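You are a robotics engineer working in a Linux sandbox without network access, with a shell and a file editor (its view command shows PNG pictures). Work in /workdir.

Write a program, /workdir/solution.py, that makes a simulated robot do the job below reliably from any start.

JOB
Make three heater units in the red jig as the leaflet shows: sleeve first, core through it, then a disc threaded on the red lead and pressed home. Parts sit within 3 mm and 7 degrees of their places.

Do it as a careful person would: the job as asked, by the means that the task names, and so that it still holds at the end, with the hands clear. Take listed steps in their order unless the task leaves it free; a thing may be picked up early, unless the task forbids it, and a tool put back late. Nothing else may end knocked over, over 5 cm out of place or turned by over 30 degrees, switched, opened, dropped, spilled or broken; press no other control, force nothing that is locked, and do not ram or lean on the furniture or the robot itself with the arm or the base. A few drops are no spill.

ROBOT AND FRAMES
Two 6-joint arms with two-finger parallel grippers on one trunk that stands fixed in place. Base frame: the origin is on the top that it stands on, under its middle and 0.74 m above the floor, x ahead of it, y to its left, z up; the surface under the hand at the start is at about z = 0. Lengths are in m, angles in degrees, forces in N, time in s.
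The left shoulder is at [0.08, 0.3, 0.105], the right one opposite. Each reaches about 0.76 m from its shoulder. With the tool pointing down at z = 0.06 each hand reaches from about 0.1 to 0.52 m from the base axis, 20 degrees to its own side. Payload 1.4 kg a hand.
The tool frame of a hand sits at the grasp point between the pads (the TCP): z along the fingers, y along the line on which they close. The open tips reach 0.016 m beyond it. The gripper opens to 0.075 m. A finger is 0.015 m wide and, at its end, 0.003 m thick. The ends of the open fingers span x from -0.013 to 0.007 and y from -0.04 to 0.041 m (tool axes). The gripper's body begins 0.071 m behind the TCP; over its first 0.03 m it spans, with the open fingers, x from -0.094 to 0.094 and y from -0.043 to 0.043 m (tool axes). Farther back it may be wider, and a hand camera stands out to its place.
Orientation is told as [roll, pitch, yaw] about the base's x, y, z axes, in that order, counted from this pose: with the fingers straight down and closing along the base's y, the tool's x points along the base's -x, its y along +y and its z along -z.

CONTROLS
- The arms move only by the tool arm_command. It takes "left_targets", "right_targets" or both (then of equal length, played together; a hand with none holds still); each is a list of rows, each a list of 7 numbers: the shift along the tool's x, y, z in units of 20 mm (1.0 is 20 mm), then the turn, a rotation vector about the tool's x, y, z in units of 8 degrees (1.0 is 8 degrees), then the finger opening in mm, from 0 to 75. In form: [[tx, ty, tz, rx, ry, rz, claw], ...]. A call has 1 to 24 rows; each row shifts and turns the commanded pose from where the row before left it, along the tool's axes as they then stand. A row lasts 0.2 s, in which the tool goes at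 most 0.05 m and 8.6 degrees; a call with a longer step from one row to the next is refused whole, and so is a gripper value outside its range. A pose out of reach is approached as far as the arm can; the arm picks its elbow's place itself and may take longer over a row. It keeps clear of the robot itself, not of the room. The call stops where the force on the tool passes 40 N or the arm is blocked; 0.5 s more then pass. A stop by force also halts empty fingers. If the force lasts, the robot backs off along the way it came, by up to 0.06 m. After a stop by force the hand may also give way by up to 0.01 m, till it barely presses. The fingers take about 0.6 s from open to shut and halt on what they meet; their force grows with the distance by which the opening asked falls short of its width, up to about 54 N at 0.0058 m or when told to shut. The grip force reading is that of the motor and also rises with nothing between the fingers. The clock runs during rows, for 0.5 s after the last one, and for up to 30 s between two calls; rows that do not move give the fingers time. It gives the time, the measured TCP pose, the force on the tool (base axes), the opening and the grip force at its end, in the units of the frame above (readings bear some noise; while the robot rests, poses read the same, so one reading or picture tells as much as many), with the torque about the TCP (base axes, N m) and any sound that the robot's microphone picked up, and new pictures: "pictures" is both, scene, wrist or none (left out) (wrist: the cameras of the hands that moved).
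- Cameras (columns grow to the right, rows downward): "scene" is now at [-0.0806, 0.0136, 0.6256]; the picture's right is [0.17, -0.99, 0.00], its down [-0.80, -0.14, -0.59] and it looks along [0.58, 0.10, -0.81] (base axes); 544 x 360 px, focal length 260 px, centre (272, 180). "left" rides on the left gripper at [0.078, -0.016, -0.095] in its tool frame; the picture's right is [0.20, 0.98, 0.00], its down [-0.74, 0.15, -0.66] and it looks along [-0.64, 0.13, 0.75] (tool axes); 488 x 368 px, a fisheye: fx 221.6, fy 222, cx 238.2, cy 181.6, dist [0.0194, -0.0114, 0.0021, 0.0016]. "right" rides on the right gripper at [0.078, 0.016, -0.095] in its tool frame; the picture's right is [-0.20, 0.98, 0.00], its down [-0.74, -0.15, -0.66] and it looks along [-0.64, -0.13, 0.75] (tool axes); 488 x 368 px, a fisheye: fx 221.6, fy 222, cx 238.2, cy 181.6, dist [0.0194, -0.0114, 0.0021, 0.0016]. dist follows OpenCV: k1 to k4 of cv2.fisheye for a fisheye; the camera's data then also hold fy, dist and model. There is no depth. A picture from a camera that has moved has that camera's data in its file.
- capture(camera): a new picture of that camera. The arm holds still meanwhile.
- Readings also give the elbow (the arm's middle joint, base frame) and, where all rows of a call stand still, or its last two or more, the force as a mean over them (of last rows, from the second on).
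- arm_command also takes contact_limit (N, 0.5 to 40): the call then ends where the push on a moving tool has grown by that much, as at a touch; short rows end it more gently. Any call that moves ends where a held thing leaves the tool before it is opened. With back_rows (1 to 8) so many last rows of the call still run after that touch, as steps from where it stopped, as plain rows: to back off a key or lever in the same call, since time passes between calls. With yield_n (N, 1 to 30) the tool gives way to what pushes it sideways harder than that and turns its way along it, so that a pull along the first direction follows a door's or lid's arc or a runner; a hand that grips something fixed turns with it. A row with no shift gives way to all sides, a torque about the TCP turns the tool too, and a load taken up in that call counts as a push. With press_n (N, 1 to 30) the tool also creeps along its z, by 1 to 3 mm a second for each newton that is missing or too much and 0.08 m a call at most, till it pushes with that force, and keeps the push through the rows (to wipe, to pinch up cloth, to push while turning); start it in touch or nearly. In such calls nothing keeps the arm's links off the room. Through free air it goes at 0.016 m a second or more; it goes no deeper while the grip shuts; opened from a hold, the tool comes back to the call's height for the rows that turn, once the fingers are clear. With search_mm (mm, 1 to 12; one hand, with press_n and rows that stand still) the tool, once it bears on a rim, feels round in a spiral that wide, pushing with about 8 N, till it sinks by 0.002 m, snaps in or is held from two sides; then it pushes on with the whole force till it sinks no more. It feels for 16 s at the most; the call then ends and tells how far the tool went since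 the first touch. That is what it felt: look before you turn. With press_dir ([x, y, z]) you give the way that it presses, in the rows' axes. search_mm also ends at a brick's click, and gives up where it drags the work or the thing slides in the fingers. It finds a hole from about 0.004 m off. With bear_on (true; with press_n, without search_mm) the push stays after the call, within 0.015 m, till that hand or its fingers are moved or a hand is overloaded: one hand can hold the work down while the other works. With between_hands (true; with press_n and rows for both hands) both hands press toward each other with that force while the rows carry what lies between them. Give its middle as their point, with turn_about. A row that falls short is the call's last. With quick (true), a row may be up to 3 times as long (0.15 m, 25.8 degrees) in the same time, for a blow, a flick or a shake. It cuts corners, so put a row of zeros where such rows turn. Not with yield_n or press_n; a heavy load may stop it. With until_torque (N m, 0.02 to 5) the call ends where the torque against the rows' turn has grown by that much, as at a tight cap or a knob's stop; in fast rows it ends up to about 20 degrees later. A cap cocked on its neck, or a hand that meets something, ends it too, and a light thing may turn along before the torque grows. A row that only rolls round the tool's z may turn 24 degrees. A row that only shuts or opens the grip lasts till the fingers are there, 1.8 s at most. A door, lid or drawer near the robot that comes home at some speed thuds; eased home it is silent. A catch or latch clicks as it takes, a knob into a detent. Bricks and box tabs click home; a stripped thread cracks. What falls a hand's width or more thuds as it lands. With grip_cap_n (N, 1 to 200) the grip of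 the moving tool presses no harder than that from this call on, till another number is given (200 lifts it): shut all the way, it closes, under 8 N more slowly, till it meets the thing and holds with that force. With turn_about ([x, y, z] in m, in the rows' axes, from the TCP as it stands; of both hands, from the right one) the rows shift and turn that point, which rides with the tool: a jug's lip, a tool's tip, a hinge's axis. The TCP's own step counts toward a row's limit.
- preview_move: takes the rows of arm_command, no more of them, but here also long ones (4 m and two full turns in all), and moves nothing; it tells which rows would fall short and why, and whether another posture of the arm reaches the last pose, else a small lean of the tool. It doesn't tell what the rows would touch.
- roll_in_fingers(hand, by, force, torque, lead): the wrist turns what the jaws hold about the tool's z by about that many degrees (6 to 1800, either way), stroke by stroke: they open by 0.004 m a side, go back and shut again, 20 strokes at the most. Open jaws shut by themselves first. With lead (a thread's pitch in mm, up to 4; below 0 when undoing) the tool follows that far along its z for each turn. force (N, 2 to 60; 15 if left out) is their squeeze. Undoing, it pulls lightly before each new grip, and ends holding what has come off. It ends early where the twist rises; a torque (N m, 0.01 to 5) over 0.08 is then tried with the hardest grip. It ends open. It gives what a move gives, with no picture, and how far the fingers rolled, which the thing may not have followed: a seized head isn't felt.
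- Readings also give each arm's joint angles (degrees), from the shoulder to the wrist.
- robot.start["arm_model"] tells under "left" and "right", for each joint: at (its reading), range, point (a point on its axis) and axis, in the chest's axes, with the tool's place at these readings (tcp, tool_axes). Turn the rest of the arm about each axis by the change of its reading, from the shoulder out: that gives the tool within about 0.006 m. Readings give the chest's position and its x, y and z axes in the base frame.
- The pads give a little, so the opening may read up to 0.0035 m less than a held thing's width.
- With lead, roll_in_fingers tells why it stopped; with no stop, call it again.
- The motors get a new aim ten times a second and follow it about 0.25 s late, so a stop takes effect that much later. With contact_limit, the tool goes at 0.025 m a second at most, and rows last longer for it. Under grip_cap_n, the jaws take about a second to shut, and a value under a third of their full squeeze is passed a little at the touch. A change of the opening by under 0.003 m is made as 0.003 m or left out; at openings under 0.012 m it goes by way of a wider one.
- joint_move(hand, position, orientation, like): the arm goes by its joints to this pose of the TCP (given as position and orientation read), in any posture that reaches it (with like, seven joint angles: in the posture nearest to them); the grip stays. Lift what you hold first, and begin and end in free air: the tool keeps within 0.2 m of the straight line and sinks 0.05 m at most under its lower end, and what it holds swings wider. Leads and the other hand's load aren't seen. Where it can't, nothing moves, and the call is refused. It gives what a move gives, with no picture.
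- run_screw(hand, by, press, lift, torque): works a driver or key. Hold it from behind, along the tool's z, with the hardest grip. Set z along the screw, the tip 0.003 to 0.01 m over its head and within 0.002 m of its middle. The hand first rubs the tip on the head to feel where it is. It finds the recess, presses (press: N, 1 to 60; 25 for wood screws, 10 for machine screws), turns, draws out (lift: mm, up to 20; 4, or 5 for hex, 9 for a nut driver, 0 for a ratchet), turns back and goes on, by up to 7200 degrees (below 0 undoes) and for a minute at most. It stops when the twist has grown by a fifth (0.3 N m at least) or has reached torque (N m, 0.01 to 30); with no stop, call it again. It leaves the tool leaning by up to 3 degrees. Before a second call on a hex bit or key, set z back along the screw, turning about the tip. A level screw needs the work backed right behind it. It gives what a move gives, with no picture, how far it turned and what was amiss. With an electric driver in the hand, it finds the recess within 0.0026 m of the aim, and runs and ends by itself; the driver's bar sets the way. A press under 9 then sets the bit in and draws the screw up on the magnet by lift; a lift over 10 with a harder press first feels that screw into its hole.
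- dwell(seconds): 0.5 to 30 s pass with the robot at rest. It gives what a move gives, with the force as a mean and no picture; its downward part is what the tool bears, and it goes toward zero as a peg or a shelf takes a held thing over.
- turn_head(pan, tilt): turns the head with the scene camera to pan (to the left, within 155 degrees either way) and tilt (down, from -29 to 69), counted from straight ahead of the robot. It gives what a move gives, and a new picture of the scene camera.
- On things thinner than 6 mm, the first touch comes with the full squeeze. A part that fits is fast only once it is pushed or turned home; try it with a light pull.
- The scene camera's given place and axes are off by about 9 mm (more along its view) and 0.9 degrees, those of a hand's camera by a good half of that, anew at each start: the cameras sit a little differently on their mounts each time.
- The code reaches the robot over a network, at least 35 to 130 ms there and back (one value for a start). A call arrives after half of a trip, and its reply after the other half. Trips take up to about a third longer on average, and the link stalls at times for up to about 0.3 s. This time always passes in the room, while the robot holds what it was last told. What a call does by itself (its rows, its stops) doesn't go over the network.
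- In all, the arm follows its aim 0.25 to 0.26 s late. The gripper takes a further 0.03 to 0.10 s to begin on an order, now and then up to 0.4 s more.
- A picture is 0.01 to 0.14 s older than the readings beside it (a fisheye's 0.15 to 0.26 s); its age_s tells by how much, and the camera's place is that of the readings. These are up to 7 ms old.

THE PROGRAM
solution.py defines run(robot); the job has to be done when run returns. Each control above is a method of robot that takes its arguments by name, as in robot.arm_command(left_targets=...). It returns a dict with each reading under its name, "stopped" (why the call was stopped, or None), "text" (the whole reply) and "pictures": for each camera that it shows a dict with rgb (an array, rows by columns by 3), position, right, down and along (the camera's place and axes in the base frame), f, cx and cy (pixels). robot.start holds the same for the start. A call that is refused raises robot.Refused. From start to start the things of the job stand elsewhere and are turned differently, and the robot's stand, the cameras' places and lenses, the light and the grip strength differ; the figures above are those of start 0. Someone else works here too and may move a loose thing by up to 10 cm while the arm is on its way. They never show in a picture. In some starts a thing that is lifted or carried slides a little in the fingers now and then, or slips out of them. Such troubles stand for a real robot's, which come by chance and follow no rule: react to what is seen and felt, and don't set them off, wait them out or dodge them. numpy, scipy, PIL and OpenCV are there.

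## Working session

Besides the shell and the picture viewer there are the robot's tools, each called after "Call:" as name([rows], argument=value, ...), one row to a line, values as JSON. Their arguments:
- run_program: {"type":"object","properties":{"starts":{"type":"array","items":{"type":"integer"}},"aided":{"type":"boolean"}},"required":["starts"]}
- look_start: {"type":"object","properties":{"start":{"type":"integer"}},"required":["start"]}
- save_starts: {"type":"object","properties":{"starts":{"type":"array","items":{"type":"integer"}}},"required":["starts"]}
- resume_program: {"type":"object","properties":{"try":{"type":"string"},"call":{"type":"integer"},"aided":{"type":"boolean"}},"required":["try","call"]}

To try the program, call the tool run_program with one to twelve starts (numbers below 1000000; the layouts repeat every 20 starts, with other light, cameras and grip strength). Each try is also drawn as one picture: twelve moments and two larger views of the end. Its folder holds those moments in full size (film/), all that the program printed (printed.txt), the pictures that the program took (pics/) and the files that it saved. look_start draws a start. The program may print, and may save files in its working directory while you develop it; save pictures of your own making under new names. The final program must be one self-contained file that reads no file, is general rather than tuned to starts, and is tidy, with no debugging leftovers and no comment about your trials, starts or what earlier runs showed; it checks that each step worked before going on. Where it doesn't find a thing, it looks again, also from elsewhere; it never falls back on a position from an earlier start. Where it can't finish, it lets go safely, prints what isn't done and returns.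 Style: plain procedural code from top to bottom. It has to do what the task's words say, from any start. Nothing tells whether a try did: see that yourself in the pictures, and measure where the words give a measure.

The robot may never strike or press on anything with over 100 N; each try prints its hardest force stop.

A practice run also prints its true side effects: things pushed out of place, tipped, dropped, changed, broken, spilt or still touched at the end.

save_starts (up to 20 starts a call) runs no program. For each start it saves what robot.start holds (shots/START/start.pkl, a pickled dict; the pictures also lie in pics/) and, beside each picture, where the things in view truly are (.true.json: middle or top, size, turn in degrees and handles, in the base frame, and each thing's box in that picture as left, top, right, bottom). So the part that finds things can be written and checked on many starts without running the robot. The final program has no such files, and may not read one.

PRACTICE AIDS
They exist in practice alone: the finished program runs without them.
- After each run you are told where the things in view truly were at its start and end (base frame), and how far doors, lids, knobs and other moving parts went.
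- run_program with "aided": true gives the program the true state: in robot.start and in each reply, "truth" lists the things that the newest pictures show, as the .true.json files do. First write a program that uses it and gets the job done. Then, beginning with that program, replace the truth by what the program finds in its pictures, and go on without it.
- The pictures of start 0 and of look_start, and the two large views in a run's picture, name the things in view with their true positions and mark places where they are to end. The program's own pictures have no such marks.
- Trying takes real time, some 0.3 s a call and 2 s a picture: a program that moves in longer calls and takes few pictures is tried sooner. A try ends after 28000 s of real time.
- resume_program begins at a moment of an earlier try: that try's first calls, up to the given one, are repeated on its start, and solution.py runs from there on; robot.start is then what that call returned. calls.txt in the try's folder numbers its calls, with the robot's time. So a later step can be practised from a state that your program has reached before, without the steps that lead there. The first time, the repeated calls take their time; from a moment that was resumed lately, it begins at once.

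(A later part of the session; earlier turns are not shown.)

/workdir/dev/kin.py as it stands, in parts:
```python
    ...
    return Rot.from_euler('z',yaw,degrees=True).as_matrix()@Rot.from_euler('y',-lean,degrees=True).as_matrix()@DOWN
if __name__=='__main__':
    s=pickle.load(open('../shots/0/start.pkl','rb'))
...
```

```bash
cd /workdir/dev && cat > base0.py <<'EOF'
import numpy as np, pickle, os, sys, time
from scipy.spatial.transform import Rotation as Rot
np.set_printoptions(precision=4,suppress=True,linewidth=200)
DOWN=np.diag([-1.,1.,-1.])
LOG=[]
S={}
def ori(yaw,lean=0,roll=0):
    return Rot.from_euler('z',yaw,degrees=True).as_matrix()@Rot.from_euler('y',-lean,degrees=True).as_matrix()@Rot.from_euler('x',roll,degrees=True).as_matrix()@DOWN
def pose(r,h):
    return np.array(r[h+'_position']),Rot.from_euler('xyz',r[h+'_orientation'],degrees=True).as_matrix()@DOWN
def init(robot):
    S['robot']=robot;S['r']=robot.start
    for h in ('left','right'):
        S[h]=pose(robot.start,h);S[h+'g']=75.
    LOG.append(('start',robot.start))
def log(tag,r,h=None):
    S['r']=r;LOG.append((tag,r))
    if h:
        p,R=pose(r,h);cp,cR=S[h]
        print(len(LOG)-1,tag,h,'t %.1f'%r['time'],'p',p,'err mm',np.round((p-cp)*1e3,1),'rot',np.round(np.degrees(Rot.from_matrix(R@cR.T).as_rotvec()),1),'F',r[h+'_force'],'o',r[h+'_opening'],r[h+'_grip_force'],r['stopped'] or '')
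def rows_to(h,p,R,g,step=0.03,turn=7,n=None):
    p0,R0=S[h]
    rv=Rot.from_matrix(R0.T@R).as_rotvec()
    n=n or max(1,int(np.ceil(max(np.linalg.norm(p-p0)/step,np.degrees(np.linalg.norm(rv))/turn))))
    rows=[]
    for i in range(n):
        Ri=R0@Rot.from_rotvec(rv*i/n).as_matrix()
        rows.append([*(Ri.T@(p-p0)/n/0.02),*(np.degrees(rv)/n/8),g])
    return [[float(x) for x in r] for r in rows]
def go(h,p=None,R=None,g=None,pics='none',tag='go',still=0,step=0.03,n=None,**kw):
    p=S[h][0] if p is None else np.array(p,float);R=S[h][1] if R is None else R
    g=S[h+'g'] if g is None else g
    rows=rows_to(h,p,R,g,step,n=n)+[[0,0,0,0,0,0,g]]*still
    S[h]=(p,R);S[h+'g']=g
    while rows:
        part,rows=rows[:24],rows[24:]
        r=S['robot'].arm_command(**{h+'_targets':part},pictures='none' if rows else pics,**kw)
    log(tag,r,h)
    return r
def cap(c):
    r=S['robot'].capture(camera=c);log('cap '+c,r);return r
def save():
    pickle.dump(LOG,open('log.pkl','wb'))
EOF
cat > e1.py <<'EOF'
def run(robot):
    print(os.getcwd(),os.path.exists('/workdir/dev'),sys.version)
    init(robot)
    try:
        h='right'
        r=go(h,still=2);print(r['text'])
        r=go(h,still=2)
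        r=go(h,still=2)
        go(h,[0.33,-0.25,0.10],ori(0,10),pics='wrist',still=2)
        r=go(h,still=2)
        r=go(h,still=2)
        for i in range(8): go(h,S[h][0]+[0.001,0,0])
        for i in range(8): go(h,S[h][0]-[0.001,0,0])
        for i in range(8): go(h,S[h][0]+[0,0.001,0])
        for i in range(8): go(h,S[h][0]-[0,0.001,0])
        for i in range(8): go(h,S[h][0]-[0,0,0.001])
        for i in range(8): go(h,S[h][0]+[0,0,0.001])
        go(h,[0.29,-0.235,0.07],ori(0,10),pics='wrist',still=2)
        go(h,[0.28,-0.235,0.06],ori(0,30),pics='wrist',still=2)
        go(h,[0.30,-0.20,0.12],ori(20,20))
        go(h,[0.40,-0.16,0.12],ori(20,20),pics='wrist',still=2)
        go(h,[0.39,-0.16,0.07],ori(20,40),pics='wrist',still=2)
        go(h,[0.30,-0.16,0.12],ori(20,20))
        go(h,[0.33,-0.0,0.12],ori(45,10),pics='wrist',still=2)
        go(h,[0.33,-0.0,0.08],ori(0,10),pics='wrist',still=2)
        go(h,[0.33,-0.0,0.065],ori(0,0),pics='wrist',still=2)
        r=go(h,[0.28,-0.0,0.065],ori(0,40),pics='wrist',still=2)
        print(r['text'])
        go(h,[0.45,-0.0,0.17],ori(0,45),pics='wrist',still=2)
        go(h,[0.48,-0.07,0.14],ori(0,50),pics='wrist',still=2)
        go(h,[0.48,-0.16,0.20],ori(0,50),pics='wrist',still=2)
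        go(h,[0.33,-0.05,0.12],ori(45,10))
        h='left'
        go(h,[0.35,0.21,0.06],ori(0,0),pics='wrist',still=2)
        go(h,[0.34,0.205,0.035],ori(0,0),pics='wrist',still=2)
        go(h,[0.32,0.205,0.035],ori(0,30),pics='wrist',still=2)
        go(h,[0.33,0.15,0.12],ori(-45,20))
        go(h,[0.33,0.08,0.11],ori(-90,45),pics='wrist',still=2)
        go('right',g=0,still=5,pics='wrist')
        cap('left')
        go('right',g=20,still=5,pics='wrist')
        cap('left')
    finally: save()
EOF
cat base0.py e1.py > ../solution.py
```

```text
(no output)
```

Call:
run_program(starts=[0], aided=true)

```text
start 0: the program ran to its end; ended at 84 s after 77 calls; force stops 0; side effects: none; picture: runs/003_start0/film.png
truly, at the start (base frame, m): large sleeve middle [0.334, -0.19, 0.019], turned -123.0 degrees; large core middle [0.476, -0.094, 0.047], turned -120.0 degrees; large sleeve middle [0.306, -0.234, 0.019], turned -123.0 degrees; large core middle [0.454, -0.141, 0.047], turned -111.0 degrees; large sleeve middle [0.278, -0.278, 0.019], turned -123.0 degrees; large core middle [0.435, -0.189, 0.047], turned -102.0 degrees; large disc middle [0.296, 0.24, 0.008], turned -66.0 degrees; large disc middle [0.356, 0.204, 0.008], turned -66.0 degrees; large disc middle [0.385, 0.27, 0.008], turned -66.0 degrees; shallow disc tray middle [0.348, 0.234, 0.008], turned -64.0 degrees; sleeve holder middle [0.306, -0.234, 0.008], turned -123.0 degrees; core holder middle [0.455, -0.142, 0.013], turned -113.0 degrees; small carton middle [0.697, 0.4, 0.05], turned -86.0 degrees; leaflet middle [0.64, -0.07, 0.133], turned -95.0 degrees; small carton middle [0.707, -0.42, 0.04], turned -93.0 degrees
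truly, at the end (base frame, m): large sleeve middle [0.334, -0.19, 0.019], turned -123.0 degrees; large core middle [0.476, -0.094, 0.047], turned -120.0 degrees; large sleeve middle [0.306, -0.234, 0.019], turned -123.0 degrees; large core middle [0.454, -0.141, 0.047], turned -111.0 degrees; large core middle [0.435, -0.189, 0.047], turned -102.0 degrees; core holder middle [0.455, -0.142, 0.013], turned -113.0 degrees; shallow disc tray middle [0.348, 0.234, 0.008], turned -64.0 degrees; sleeve holder middle [0.306, -0.234, 0.008], turned -123.0 degrees; leaflet middle [0.64, -0.07, 0.133], turned -95.0 degrees
2 -0.   0.1] F [1.1, 0.6, -0.2] o 0.0751 0.1 
63 go right t 59.6 p [0.3297 0.0005 0.0658] err mm [-0.3  0.5  0.8] rot [ 0.2 -0.4  0. ] F [-1.0, -0.4, -0.2] o 0.0751 0.0 
64 go right t 61.7 p [ 0.2797 -0.0004  0.0655] err mm [-0.3 -0.4  0.5] rot [-0.1  0.1  0.2] F [0.5, 0.9, 1.1] o 0.0751 0.0 
time: 61.7
left_position: [0.3972, 0.2974, 0.1316]
left_orientation: [-0.2, 0.2, 0.1]
left_force: [0.0, 0.2, 0.4]
left_mean force: [0.18, -0.03, 0.13]
left_wrist_torque: [0.0, 0.01, -0.01]
left_opening: 0.0751
left_grip_force: 0.0
left_joint angles: [0.3, 25.0, 0.0, 72.6, 82.7, 89.8, 0.3]
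left_elbow: [0.1912, 0.299, 0.3441]
right_position: [0.2797, -0.0004, 0.0655]
right_orientation: [-0.1, -39.9, 0.3]
right_force: [0.5, 0.9, 1.1]
right_mean force: [0.03, 1.11, -0.14]
right_wrist_torque: [-0.02, 0.0, -0.03]
right_opening: 0.0751
right_grip_force: 0.0
right_joint angles: [63.9, 10.2, 0.0, 110.6, 38.9, 125.1, 57.2]
right_elbow: [0.0889, -0.2399, 0.365]
right joints allow a turn about the tool's z of: [60.0, -180.0]
chest position: [0.0001, 0.0, 0.105]
chest axes: [[1.0, 0.0, 0.0], [0.0, 1.0, 0.0], [0.0, 0.0, 1.0]]
head pan, tilt: [9.7, 54.0]
65 go right t 64.1 p [ 0.4498 -0.0014  0.1707] err mm [-0.2 -1.4  0.7] rot [ 0.1 -0.2 -0.3] F [0.7, 0.2, -0.4] o 0.0751 0.0 
66 go right t 65.7 p [ 0.4799 -0.071   0.1401] err mm [-0.1 -1.   0.1] rot [-0.3  0.1 -0.3] F [1.6, 1.1, -0.9] o 0.0751 0.1 
67 go right t 67.5 p [ 0.4807 -0.1603  0.2003] err mm [ 0.7 -0.3  0.3] rot [-0.2 -0.1 -0.3] F [0.8, -0.2, -1.0] o 0.0751 0.0 
68 go right t 69.8 p [ 0.3297 -0.0506  0.1203] err mm [-0.3 -0.6  0.3] rot [ 0.1 -0.1 -0.2] F [-1.7, -1.1, -1.2] o 0.0751 0.0 
69 go left t 71.8 p [0.3495 0.2108 0.0597] err mm [-0.5  0.8 -0.3] rot [-0.3  0.4 -0.1] F [0.2, 0.5, -0.3] o 0.0751 0.1 
70 go left t 73.0 p [0.3393 0.2057 0.035 ] err mm [-0.7  0.7  0. ] rot [-0.3  0.4 -0.1] F [1.0, -1.2, -1.0] o 0.0751 0.0 
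71 go left t 75.0 p [0.3203 0.2052 0.0343] err mm [ 0.3  0.2 -0.7] rot [-0.2  0.1  0. ] F [-0.5, 0.5, 0.0] o 0.0751 0.0 
72 go left t 76.9 p [0.3298 0.1507 0.1196] err mm [-0.2  0.7 -0.4] rot [ 0.1 -0.3  0.3] F [-1.4, 0.2, -0.9] o 0.0751 0.1 
73 go left t 79.5 p [0.33   0.0802 0.1105] err mm [0.  0.2 0.5] rot [-0.  -0.1  0.1] F [0.0, 0.2, 0.6] o 0.0751 0.0 
74 go right t 81.9 p [ 0.3292 -0.0507  0.1198] err mm [-0.8 -0.7 -0.2] rot [-0.1 -0.1 -0. ] F [-0.5, 0.4, 0.2] o 0.0 39.9 
76 go right t 83.9 p [ 0.3293 -0.0508  0.1198] err mm [-0.7 -0.8 -0.2] rot [-0.1 -0.1 -0. ] F [-1.2, -0.5, -0.4] o 0.02 0.2
```

```bash
cd /workdir/runs/003_start0; ls . pics film; grep -v '^\(left\|right\|chest\|head\|time\)' printed.txt | cut -c1-170 | head -70; head -5 calls.txt
```

```text
.:
calls.txt
film
film.png
log.pkl
pics
printed.txt
solution.py

film:
00_0s.png
01_5s.png
02_16s.png
03_22s.png
04_27s.png
05_38s.png
06_43s.png
07_56s.png
08_62s.png
09_67s.png
10_79s.png
11_84s.png

pics:
000_left.json
000_left.png
000_right.json
000_right.png
000_scene.json
000_scene.png
004_right.json
004_right.png
063_right.json
063_right.png
064_right.json
064_right.png
067_right.json
067_right.png
068_right.json
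068_right.png
070_right.json
070_right.png
072_right.json
072_right.png
073_right.json
073_right.png
074_right.json
074_right.png
076_right.json
076_right.png
077_right.json
077_right.png
078_right.json
078_right.png
081_left.json
081_left.png
082_left.json
082_left.png
084_left.json
084_left.png
086_left.json
086_left.png
088_right.json
088_right.png
089_left.json
089_left.png
090_right.json
090_right.png
091_left.json
091_left.png
/workdir/runs/003_start0 True 3.13.15 (main, Aug  5 2026, 12:25:43) [GCC 15.3.0]
1 go right t 1.2 p [ 0.3996 -0.2985  0.1309] err mm [0.1 0.  0.1] rot [-0.  -0.1 -0. ] F [-0.2, 0.5, 0.8] o 0.0751 0.0 
2 go right t 2.3 p [ 0.3996 -0.2985  0.1309] err mm [0.1 0.  0.1] rot [-0.  -0.1 -0. ] F [0.0, -0.2, -0.4] o 0.0751 0.0 
3 go right t 3.5 p [ 0.3996 -0.2985  0.1309] err mm [0.1 0.  0.1] rot [-0.  -0.1 -0. ] F [0.5, -0.2, 0.9] o 0.0751 0.1 
4 go right t 5.3 p [ 0.3302 -0.2493  0.0998] err mm [ 0.2  0.7 -0.2] rot [-0.   0.3  0.2] F [0.6, -0.1, 0.6] o 0.0751 0.0 
5 go right t 6.6 p [ 0.3302 -0.2493  0.0998] err mm [ 0.2  0.7 -0.2] rot [-0.   0.3  0.2] F [0.4, 0.0, 0.6] o 0.0751 0.0 
6 go right t 7.8 p [ 0.3302 -0.2493  0.0998] err mm [ 0.2  0.7 -0.2] rot [-0.   0.3  0.2] F [1.2, 0.3, 0.1] o 0.0751 0.0 
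7 go right t 8.5 p [ 0.3302 -0.2488  0.0997] err mm [-0.8  1.2 -0.3] rot [-0.   0.3  0.1] F [-0.1, -0.6, 0.2] o 0.0751 0.0 
8 go right t 9.3 p [ 0.3318 -0.2487  0.0996] err mm [-0.2  1.3 -0.4] rot [-0.   0.2  0.1] F [-0.1, 0.2, -0.1] o 0.0751 0.1 
9 go right t 10.0 p [ 0.3318 -0.2487  0.0997] err mm [-1.2  1.3 -0.3] rot [-0.   0.2  0.1] F [-0.9, -0.5, -1.0] o 0.0751 0.1 
10 go right t 10.8 p [ 0.3333 -0.2492  0.0996] err mm [-0.7  0.8 -0.4] rot [0.  0.2 0. ] F [-1.0, -0.6, -0.4] o 0.0751 0.1 
11 go right t 11.6 p [ 0.3346 -0.2492  0.0994] err mm [-0.4  0.8 -0.6] rot [0.  0.2 0. ] F [-0.8, -0.2, -0.1] o 0.0751 0.0 
12 go right t 12.3 p [ 0.3356 -0.2489  0.0997] err mm [-0.4  1.1 -0.3] rot [ 0.   0.2 -0.1] F [-1.3, 0.8, 0.1] o 0.0751 0.0 
13 go right t 13.1 p [ 0.3356 -0.2489  0.0997] err mm [-1.4  1.1 -0.3] rot [ 0.   0.2 -0.1] F [-1.7, -0.1, -0.9] o 0.0751 0.1 
14 go right t 13.8 p [ 0.3367 -0.2489  0.0995] err mm [-1.3  1.1 -0.5] rot [ 0.   0.2 -0.1] F [-0.6, -0.2, -0.5] o 0.0751 0.1 
15 go right t 14.6 p [ 0.3365 -0.2491  0.0996] err mm [-0.5  0.9 -0.4] rot [ 0.   0.2 -0.1] F [0.6, -0.3, -0.6] o 0.0751 0.0 
16 go right t 15.4 p [ 0.3354 -0.2486  0.0996] err mm [-0.6  1.4 -0.4] rot [0.  0.2 0. ] F [0.8, 0.6, 0.9] o 0.0751 0.0 
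17 go right t 16.2 p [ 0.3346 -0.2492  0.1003] err mm [-0.4  0.8  0.3] rot [ 0.   0.1 -0.1] F [0.1, -0.3, 0.1] o 0.0751 0.2 
18 go right t 16.9 p [ 0.334  -0.2487  0.1   ] err mm [0.  1.3 0. ] rot [0.  0.2 0. ] F [1.1, 0.0, 0.3] o 0.0751 0.0 
19 go right t 17.7 p [ 0.3327 -0.2496  0.0997] err mm [-0.3  0.4 -0.3] rot [ 0.   0.3 -0.1] F [0.7, 0.9, 0.4] o 0.0751 0.1 
20 go right t 18.5 p [ 0.3322 -0.2491  0.0995] err mm [ 0.2  0.9 -0.5] rot [0.  0.3 0. ] F [1.1, 0.0, 0.3] o 0.0751 0.1 
21 go right t 19.2 p [ 0.3315 -0.2489  0.1002] err mm [0.5 1.1 0.2] rot [-0.   0.2  0.1] F [0.0, -0.2, 0.1] o 0.0751 0.0 
22 go right t 20.0 p [ 0.3302 -0.2492  0.1002] err mm [0.2 0.8 0.2] rot [0.  0.2 0. ] F [1.8, 0.6, 0.5] o 0.0751 0.1 
23 go right t 20.8 p [ 0.3302 -0.2485  0.1001] err mm [0.2 0.5 0.1] rot [-0.   0.2  0.1] F [1.2, 0.0, 0.3] o 0.0751 0.1 
24 go right t 21.5 p [ 0.3299 -0.247   0.1002] err mm [-0.1  1.   0.2] rot [-0.   0.2  0.1] F [0.4, -0.8, 0.4] o 0.0751 0.1 
25 go right t 22.3 p [ 0.3297 -0.2459  0.1001] err mm [-0.3  1.1  0.1] rot [-0.   0.2  0.2] F [1.2, 0.4, 1.0] o 0.0751 0.0 
26 go right t 23.1 p [ 0.3293 -0.2452  0.1001] err mm [-0.7  0.8  0.1] rot [0.1 0.2 0.2] F [0.1, -0.2, 0.5] o 0.0751 0.0 
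27 go right t 23.8 p [ 0.3296 -0.2442  0.1001] err mm [-0.4  0.8  0.1] rot [0.1 0.1 0.2] F [1.5, 0.7, 0.2] o 0.0751 0.0 
28 go right t 24.6 p [ 0.3295 -0.2434  0.1003] err mm [-0.5  0.6  0.3] rot [0.1 0.1 0.1] F [-0.5, 0.1, 0.2] o 0.0751 0.0 
29 go right t 25.4 p [ 0.3297 -0.2421  0.1005] err mm [-0.3  0.9  0.5] rot [0.1 0.1 0.1] F [0.8, 0.9, 0.4] o 0.0751 0.1 
30 go right t 26.1 p [ 0.3299 -0.2412  0.1005] err mm [-0.1  0.8  0.5] rot [0.1 0.1 0.1] F [-0.5, -0.9, -0.6] o 0.0751 0.2 
31 go right t 26.9 p [ 0.33   -0.2416  0.1006] err mm [0.  1.4 0.6] rot [0.1 0.1 0.1] F [-0.5, 0.0, 0.8] o 0.0751 0.1 
32 go right t 27.7 p [ 0.3296 -0.2428  0.1003] err mm [-0.4  1.2  0.3] rot [ 0.1  0.1 -0.1] F [-0.6, -0.1, -0.7] o 0.0751 0.0 
33 go right t 28.4 p [ 0.3298 -0.2439  0.1   ] err mm [-0.2  1.1  0. ] rot [ 0.1  0.1 -0.1] F [0.0, 0.3, -0.4] o 0.0751 0.1 
34 go right t 29.2 p [ 0.33   -0.2452  0.1002] err mm [0.  0.8 0.2] rot [ 0.   0.1 -0.1] F [-0.1, 1.2, 0.1] o 0.0751 0.0 
35 go right t 30.0 p [ 0.33   -0.2452  0.1001] err mm [0.  1.8 0.1] rot [ 0.   0.1 -0.1] F [0.2, 0.8, 0.2] o 0.0751 0.1 
36 go right t 30.7 p [ 0.3302 -0.2466  0.1002] err mm [0.2 1.4 0.2] rot [ 0.   0.1 -0.1] F [-0.3, -0.3, -0.3] o 0.0751 0.0 
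37 go right t 31.5 p [ 0.3304 -0.2476  0.1002] err mm [0.4 1.4 0.2] rot [-0.1  0.1 -0.1] F [0.5, -0.8, 0.5] o 0.0751 0.0 
38 go right t 32.3 p [ 0.3296 -0.2493  0.1002] err mm [-0.4  0.7  0.2] rot [-0.1  0.2 -0.1] F [1.1, 0.6, 0.7] o 0.0751 0.1 
39 go right t 33.0 p [ 0.3294 -0.2492  0.099 ] err mm [-0.6  0.8  0. ] rot [-0.1  0.2 -0. ] F [1.1, 0.7, 0.3] o 0.0751 0.0 
40 go right t 33.8 p [ 0.3288 -0.2493  0.0982] err mm [-1.2  0.7  0.2] rot [-0.1  0.3 -0. ] F [0.8, -0.5, 0.0] o 0.0751 0.2 
41 go right t 34.5 p [ 0.3292 -0.2491  0.0975] err mm [-0.8  0.9  0.5] rot [-0.1  0.2 -0. ] F [-0.2, 0.1, 0.7] o 0.0751 0.1 
42 go right t 35.3 p [ 0.3297 -0.2491  0.0966] err mm [-0.3  0.9  0.6] rot [-0.1  0.1 -0. ] F [0.8, 1.1, 1.2] o 0.0751 0.1 
43 go right t 36.1 p [ 0.3294 -0.2493  0.095 ] err mm [-0.6  0.7  0. ] rot [-0.1  0.2 -0. ] F [0.7, 1.2, -0.1] o 0.0751 0.1 
44 go right t 36.8 p [ 0.33   -0.2499  0.0943] err mm [0.  0.1 0.3] rot [-0.1  0.1 -0. ] F [0.8, 0.6, 0.9] o 0.0751 0.1 
45 go right t 37.6 p [ 0.3294 -0.2498  0.0937] err mm [-0.6  0.2  0.7] rot [-0.1  0.1 -0. ] F [0.2, -0.1, 0.5] o 0.0751 0.0 
46 go right t 38.4 p [ 0.3297 -0.25    0.0917] err mm [-0.3  0.  -0.3] rot [-0.1  0.2 -0. ] F [0.6, 0.2, -0.4] o 0.0751 0.0 
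47 go right t 39.1 p [ 0.3295 -0.2491  0.0919] err mm [-0.5  0.9 -1.1] rot [-0.1  0.1  0.1] F [-0.3, -0.4, 0.1] o 0.0751 0.1 
48 go right t 39.9 p [ 0.3303 -0.2495  0.0933] err mm [ 0.3  0.5 -0.7] rot [-0.1  0.1 -0. ] F [-0.6, -0.4, -0.1] o 0.0751 0.1 
49 go right t 40.7 p [ 0.3303 -0.2493  0.0939] err mm [ 0.3  0.7 -1.1] rot [-0.1 -0.   0.1] F [0.2, -0.1, 0.7] o 0.0751 0.0 
50 go right t 41.4 p [ 0.3308 -0.2489  0.0957] err mm [ 0.8  1.1 -0.3] rot [-0.1 -0.   0.1] F [0.4, 0.2, -1.4] o 0.0751 0.1 
51 go right t 42.2 p [ 0.33   -0.2489  0.096 ] err mm [ 0.   1.1 -1. ] rot [-0.1  0.1  0.1] F [0.3, -0.5, -0.9] o 0.0751 0.0 
52 go right t 43.0 p [ 0.3304 -0.2496  0.0973] err mm [ 0.4  0.4 -0.7] rot [-0.1  0.1 -0. ] F [0.1, -0.2, -0.4] o 0.0751 0.2 
53 go right t 43.8 p [ 0.3305 -0.2495  0.0986] err mm [ 0.5  0.5 -0.4] rot [-0.1  0.1 -0. ] F [0.3, -0.7, -0.1] o 0.0751 0.0 
54 go right t 44.5 p [ 0.3298 -0.2491  0.0995] err mm [-0.2  0.9 -0.5] rot [-0.1 -0.   0.1] F [0.3, 0.4, -0.2] o 0.0751 0.1 
55 go right t 45.9 p [ 0.2893 -0.234   0.0703] err mm [-0.7  1.   0.3] rot [-0.1  0.3  0.2] F [-0.2, 0.0, 0.5] o 0.0751 0.0 
56 go right t 47.5 p [ 0.2798 -0.2347  0.0603] err mm [-0.2  0.3  0.3] rot [0.1 0.1 0.2] F [-0.6, 0.5, 0.2] o 0.0751 0.1 
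57 go right t 48.9 p [ 0.3003 -0.2003  0.1202] err mm [ 0.3 -0.3  0.2] rot [ 0.3  0.  -0.3] F [-0.4, 0.1, -0.8] o 0.0751 0.2 
58 go right t 50.6 p [ 0.4008 -0.1604  0.1198] err mm [ 0.8 -0.4 -0.2] rot [ 0.3 -0.2 -0.2] F [-0.7, -0.7, -0.1] o 0.0751 0.1 
59 go right t 52.2 p [ 0.3903 -0.1601  0.0692] err mm [ 0.3 -0.1 -0.8] rot [-0.1  0.2  0. ] F [1.1, 0.9, 0.2] o 0.0751 0.0 
60 go right t 53.6 p [ 0.2996 -0.1597  0.12  ] err mm [-0.4  0.3  0. ] rot [-0.  -0.2  0.3] F [-0.4, 0.0, 0.4] o 0.0751 0.0 
61 go right t 55.8 p [0.3292 0.0002 0.1199] err mm [-0.8  0.2 -0.1] rot [ 0.1 -0.2 -0.2] F [-1.4, -1.8, -0.1] o 0.0751 0.1 
62 go right t 58.2 p [ 0.3291 -0.0004  0.0792] err mm [-0.9 -0.4 -0.8] rot [-0.2 -0.   0.1] F [1.1, 0.6, -0.2] o 0.0751 0.1 
63 go right t 59.6 p [0.3297 0.0005 0.0658] err mm [-0.3  0.5  0.8] rot [ 0.2 -0.4  0. ] F [-1.0, -0.4, -0.2] o 0.0751 0.0 
64 go right t 61.7 p [ 0.2797 -0.0004  0.0655] err mm [-0.3 -0.4  0.5] rot [-0.1  0.1  0.2] F [0.5, 0.9, 1.1] o 0.0751 0.0 
65 go right t 64.1 p [ 0.4498 -0.0014  0.1707] err mm [-0.2 -1.4  0.7] rot [ 0.1 -0.2 -0.3] F [0.7, 0.2, -0.4] o 0.0751 0.0 
66 go right t 65.7 p [ 0.4799 -0.071   0.1401] err mm [-0.1 -1.   0.1] rot [-0.3  0.1 -0.3] F [1.6, 1.1, -0.9] o 0.0751 0.1 
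67 go right t 67.5 p [ 0.4807 -0.1603  0.2003] err mm [ 0.7 -0.3  0.3] rot [-0.2 -0.1 -0.3] F [0.8, -0.2, -1.0] o 0.0751 0.0 
68 go right t 69.8 p [ 0.3297 -0.0506  0.1203] err mm [-0.3 -0.6  0.3] rot [ 0.1 -0.1 -0.2] F [-1.7, -1.1, -1.2] o 0.0751 0.0 
69 go left t 71.8 p [0.3495 0.2108 0.0597] err mm [-0.5  0.8 -0.3] rot [-0.3  0.4 -0.1] F [0.2, 0.5, -0.3] o 0.0751 0.1 
1 1.2 s arm_command
2 2.3 s arm_command
3 3.5 s arm_command
4 5.3 s arm_command
5 6.6 s arm_command
```

```bash
cd /workdir/dev; cat > mont.py <<'EOF'
import sys,cv2,numpy as np,glob
def mont(ims,out,cols=3,scale=1.0,labels=None):
    L=[]
    for i,im in enumerate(ims):
        im=cv2.resize(im,None,fx=scale,fy=scale,interpolation=cv2.INTER_CUBIC) if scale!=1 else im.copy()
        if labels: cv2.putText(im,str(labels[i]),(3,14),0,0.5,(0,255,255),1)
        L.append(im)
    H=max(i.shape[0] for i in L);W=max(i.shape[1] for i in L)
    L=[cv2.copyMakeBorder(i,0,H-i.shape[0],0,W-i.shape[1],0) for i in L]
    while len(L)%cols:L.append(np.zeros_like(L[0]))
    cv2.imwrite(out,np.vstack([np.hstack(L[i:i+cols]) for i in range(0,len(L),cols)]))
if __name__=='__main__':
    d,cols,scale,crop=sys.argv[1],int(sys.argv[2]),float(sys.argv[3]),sys.argv[4]
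    fs=[glob.glob(f'/workdir/runs/{d}*/pics/{n}*.png')[0] for n in sys.argv[5:]]
    ims=[cv2.imread(f) for f in fs]
    if crop!='-':
        x0,y0,x1,y1=map(int,crop.split(','));ims=[i[y0:y1,x0:x1] for i in ims]
    mont(ims,'/workdir/v/a.png',cols,scale,sys.argv[5:])
EOF
python3 mont.py 003 3 1.25 - 063 064 067 068 070 072 073 074 076 
```

```text
(no output)
```

View /workdir/v/a.png

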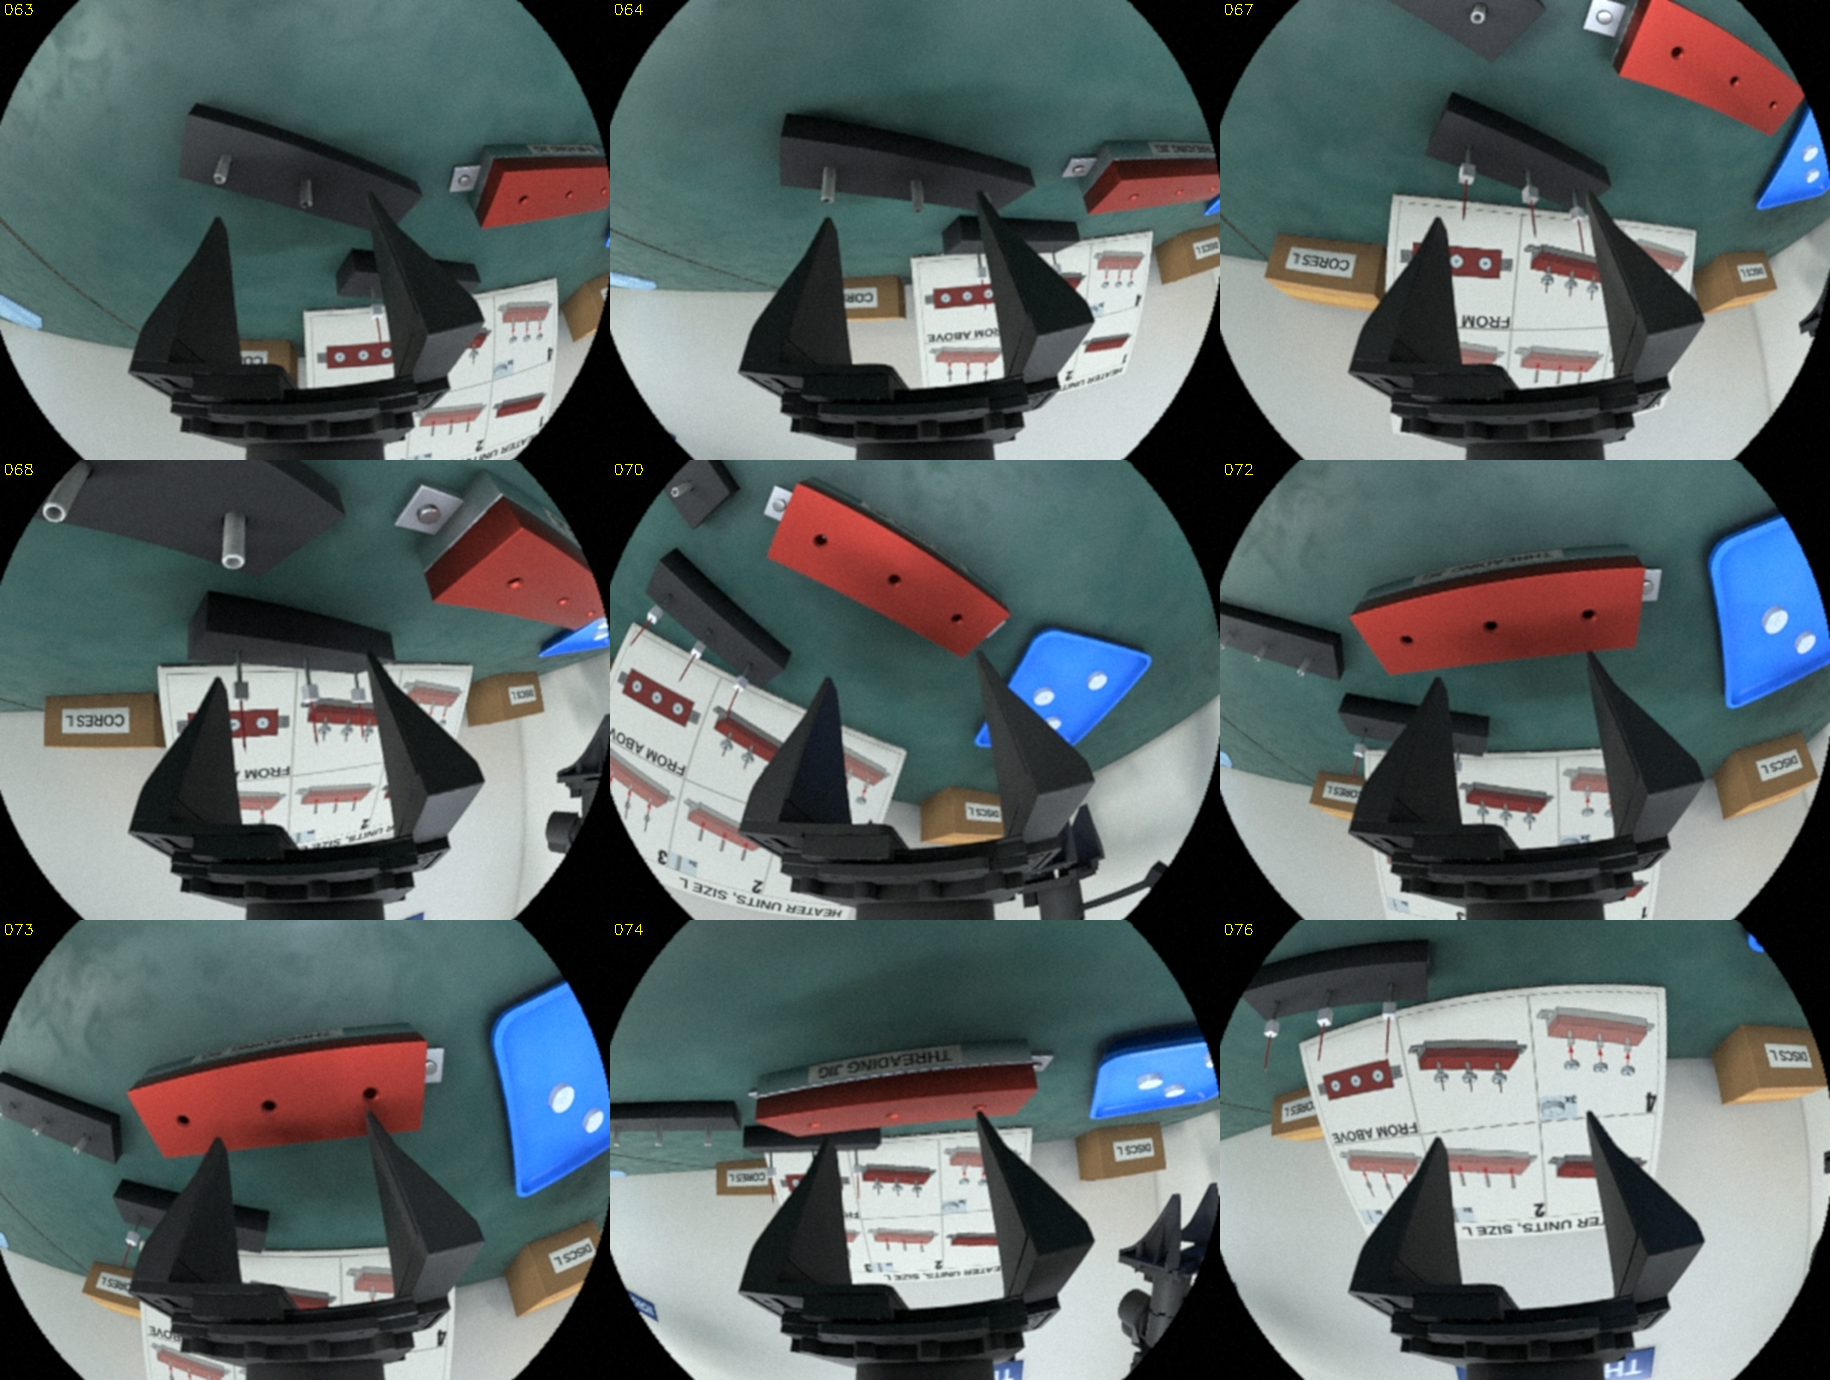

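```bash
cd /workdir/dev; python3 - <<'EOF'
import cv2,numpy as np
from mont import mont
d='/workdir/runs/003_start0/pics/'
ims=[cv2.imread(d+n+'.png') for n in ['077_right','078_right','082_left','084_left','089_left','090_right']]
ims[0]=ims[0][::-1,::-1];ims[1]=ims[1][::-1,::-1]
mont(ims,'/workdir/v/a.png',3,1.3)
im=cv2.imread(d+'076_right.png')[40:270,60:370][::-1,::-1]
cv2.imwrite('/workdir/v/b.png',cv2.resize(im,None,fx=4.5,fy=4.5,interpolation=cv2.INTER_CUBIC))
EOF
```

```text
(no output)
```

View /workdir/v/a.png

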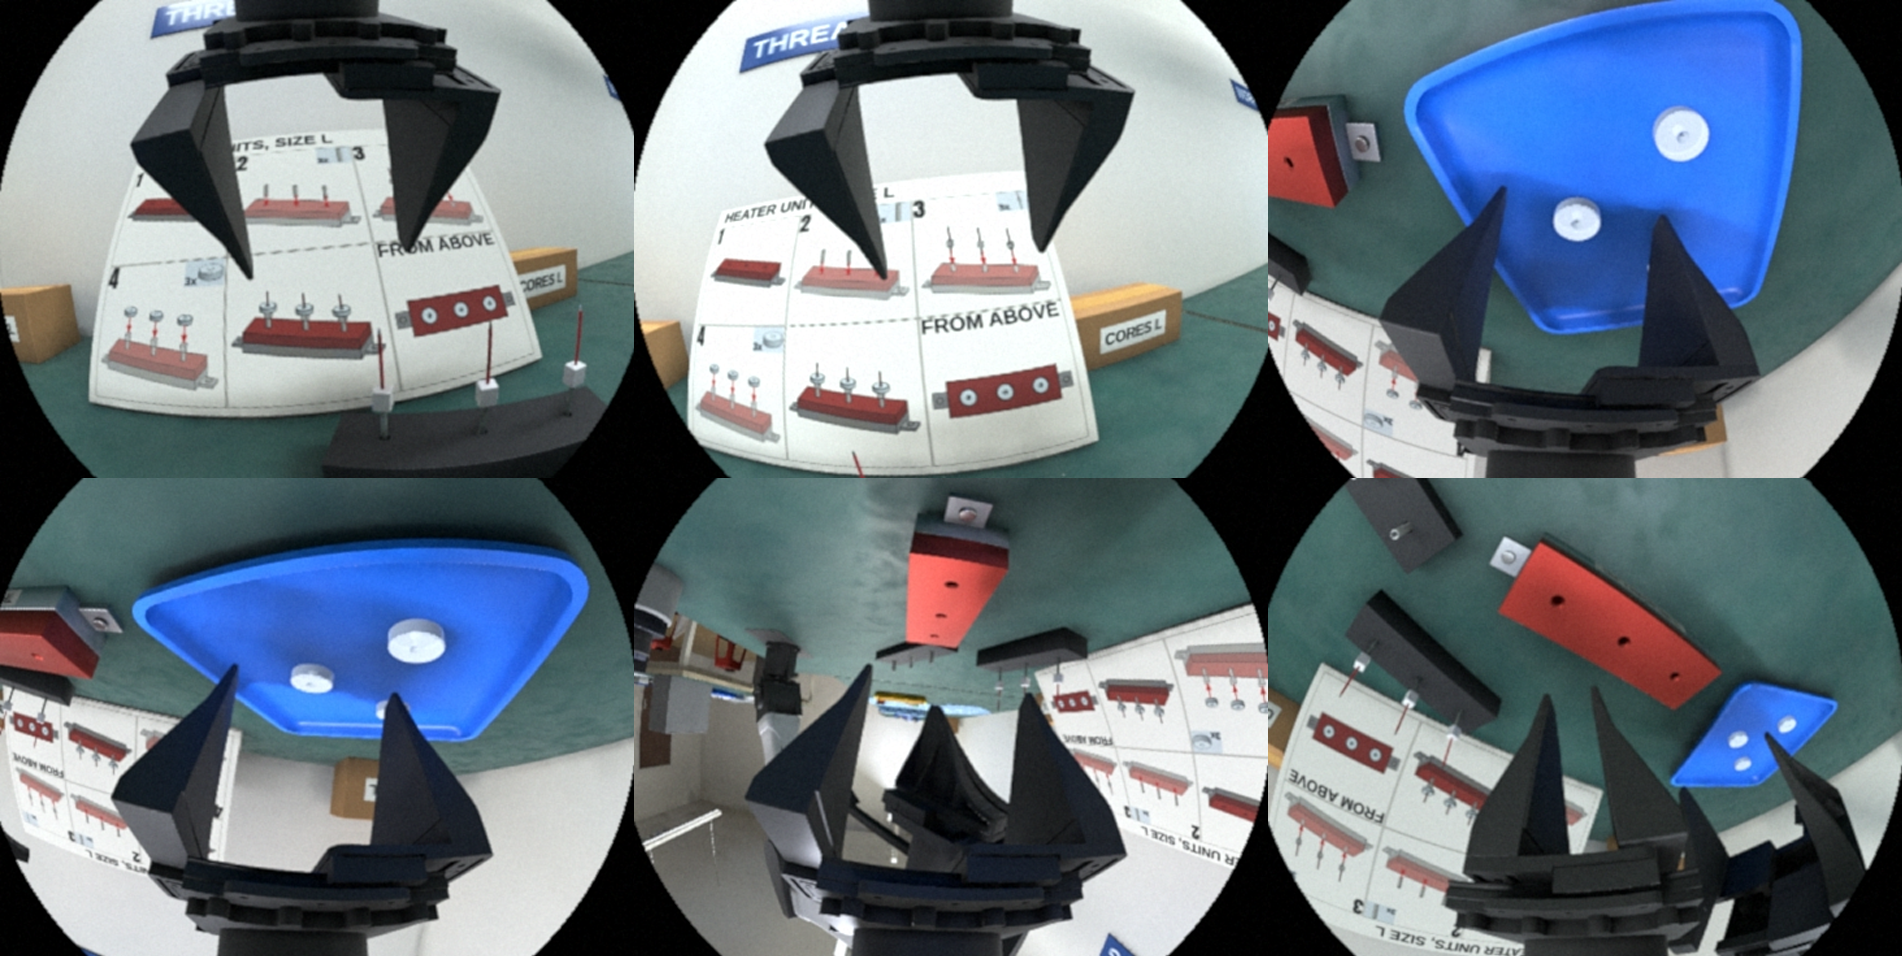

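View /workdir/v/b.png

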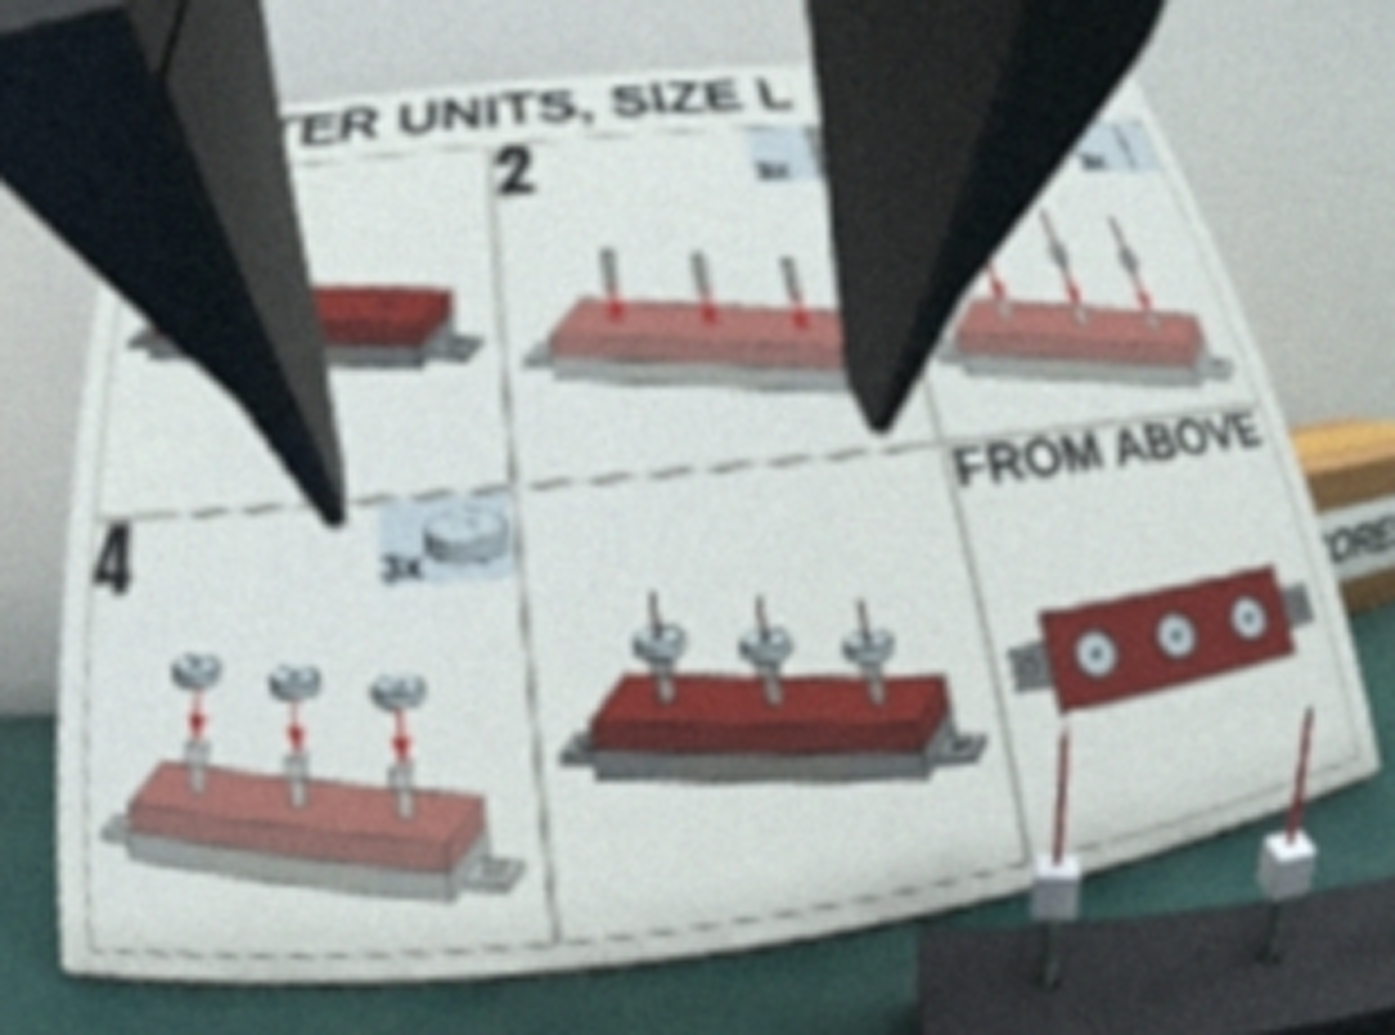

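```bash
cd /workdir/dev; cat >> base0.py <<'EOF'
CAM={'right':np.array([0.078,0.016,-0.095]),'left':np.array([0.078,-0.016,-0.095])}
def camgo(h,target,dist,elev,yaw,lean,**kw):
    R=ori(yaw,lean);a=np.radians(yaw);e=np.radians(elev)
    c=np.array(target)+dist*np.array([-np.cos(a)*np.cos(e),-np.sin(a)*np.cos(e),np.sin(e)])
    return go(h,c-R@CAM[h],R,pics='wrist',still=2,**kw)
EOF
cat > e2.py <<'EOF'
def run(robot):
    init(robot)
    try:
        h='right'
        for g in (75,50,25,12,0,75): go(h,[0.36,-0.33,0.15],ori(-10,55),g=g,pics='wrist',still=5)
        camgo(h,[0.278,-0.278,0.034],0.08,50,0,30)
        camgo(h,[0.278,-0.278,0.034],0.05,50,0,35)
        camgo(h,[0.278,-0.278,0.03],0.06,30,0,35)
        go(h,[0.33,-0.25,0.14],ori(0,30))
        camgo(h,[0.435,-0.189,0.06],0.10,40,0,45)
        camgo(h,[0.435,-0.189,0.06],0.07,25,-10,45)
        camgo(h,[0.435,-0.189,0.06],0.055,25,-10,50)
        go(h,[0.40,-0.22,0.17],ori(0,45))
        go(h,[0.33,-0.1,0.14],ori(20,20))
        for yaw,lean,z in ((0,0,0.07),(20,0,0.07),(45,0,0.07),(70,0,0.07),(0,15,0.07),(20,15,0.07),(45,15,0.07),(70,15,0.07),(45,15,0.12),(20,15,0.12),(-20,15,0.12)):
            go(h,[0.32,-0.03,z],ori(yaw,lean),pics='wrist',still=2)
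        camgo(h,[0.33,-0.03,0.03],0.06,60,45,25)
        camgo(h,[0.33,-0.03,0.03],0.045,60,45,25)
        go(h,[0.33,-0.1,0.14],ori(20,20))
        go(h,[0.33,-0.3,0.14],ori(0,20))
        h='left'
        for g in (75,50,25,12,0,75): go(h,[0.36,0.33,0.15],ori(10,55),g=g,pics='wrist',still=5)
        camgo(h,[0.296,0.24,0.012],0.08,60,0,25)
        camgo(h,[0.296,0.24,0.012],0.05,65,0,25)
        camgo(h,[0.296,0.24,0.012],0.055,45,0,35)
        go(h,[0.33,0.1,0.14],ori(-20,20))
        for yaw,lean,z in ((0,0,0.07),(-20,0,0.07),(-45,0,0.07),(-70,0,0.07),(0,15,0.07),(-20,15,0.07),(-45,15,0.07),(-70,15,0.07),(-45,15,0.12),(-20,15,0.12),(20,15,0.12)):
            go(h,[0.32,-0.01,z],ori(yaw,lean),pics='wrist',still=2)
    finally: save()
EOF
cat base0.py e2.py > ../solution.py
```

```text
(no output)
```

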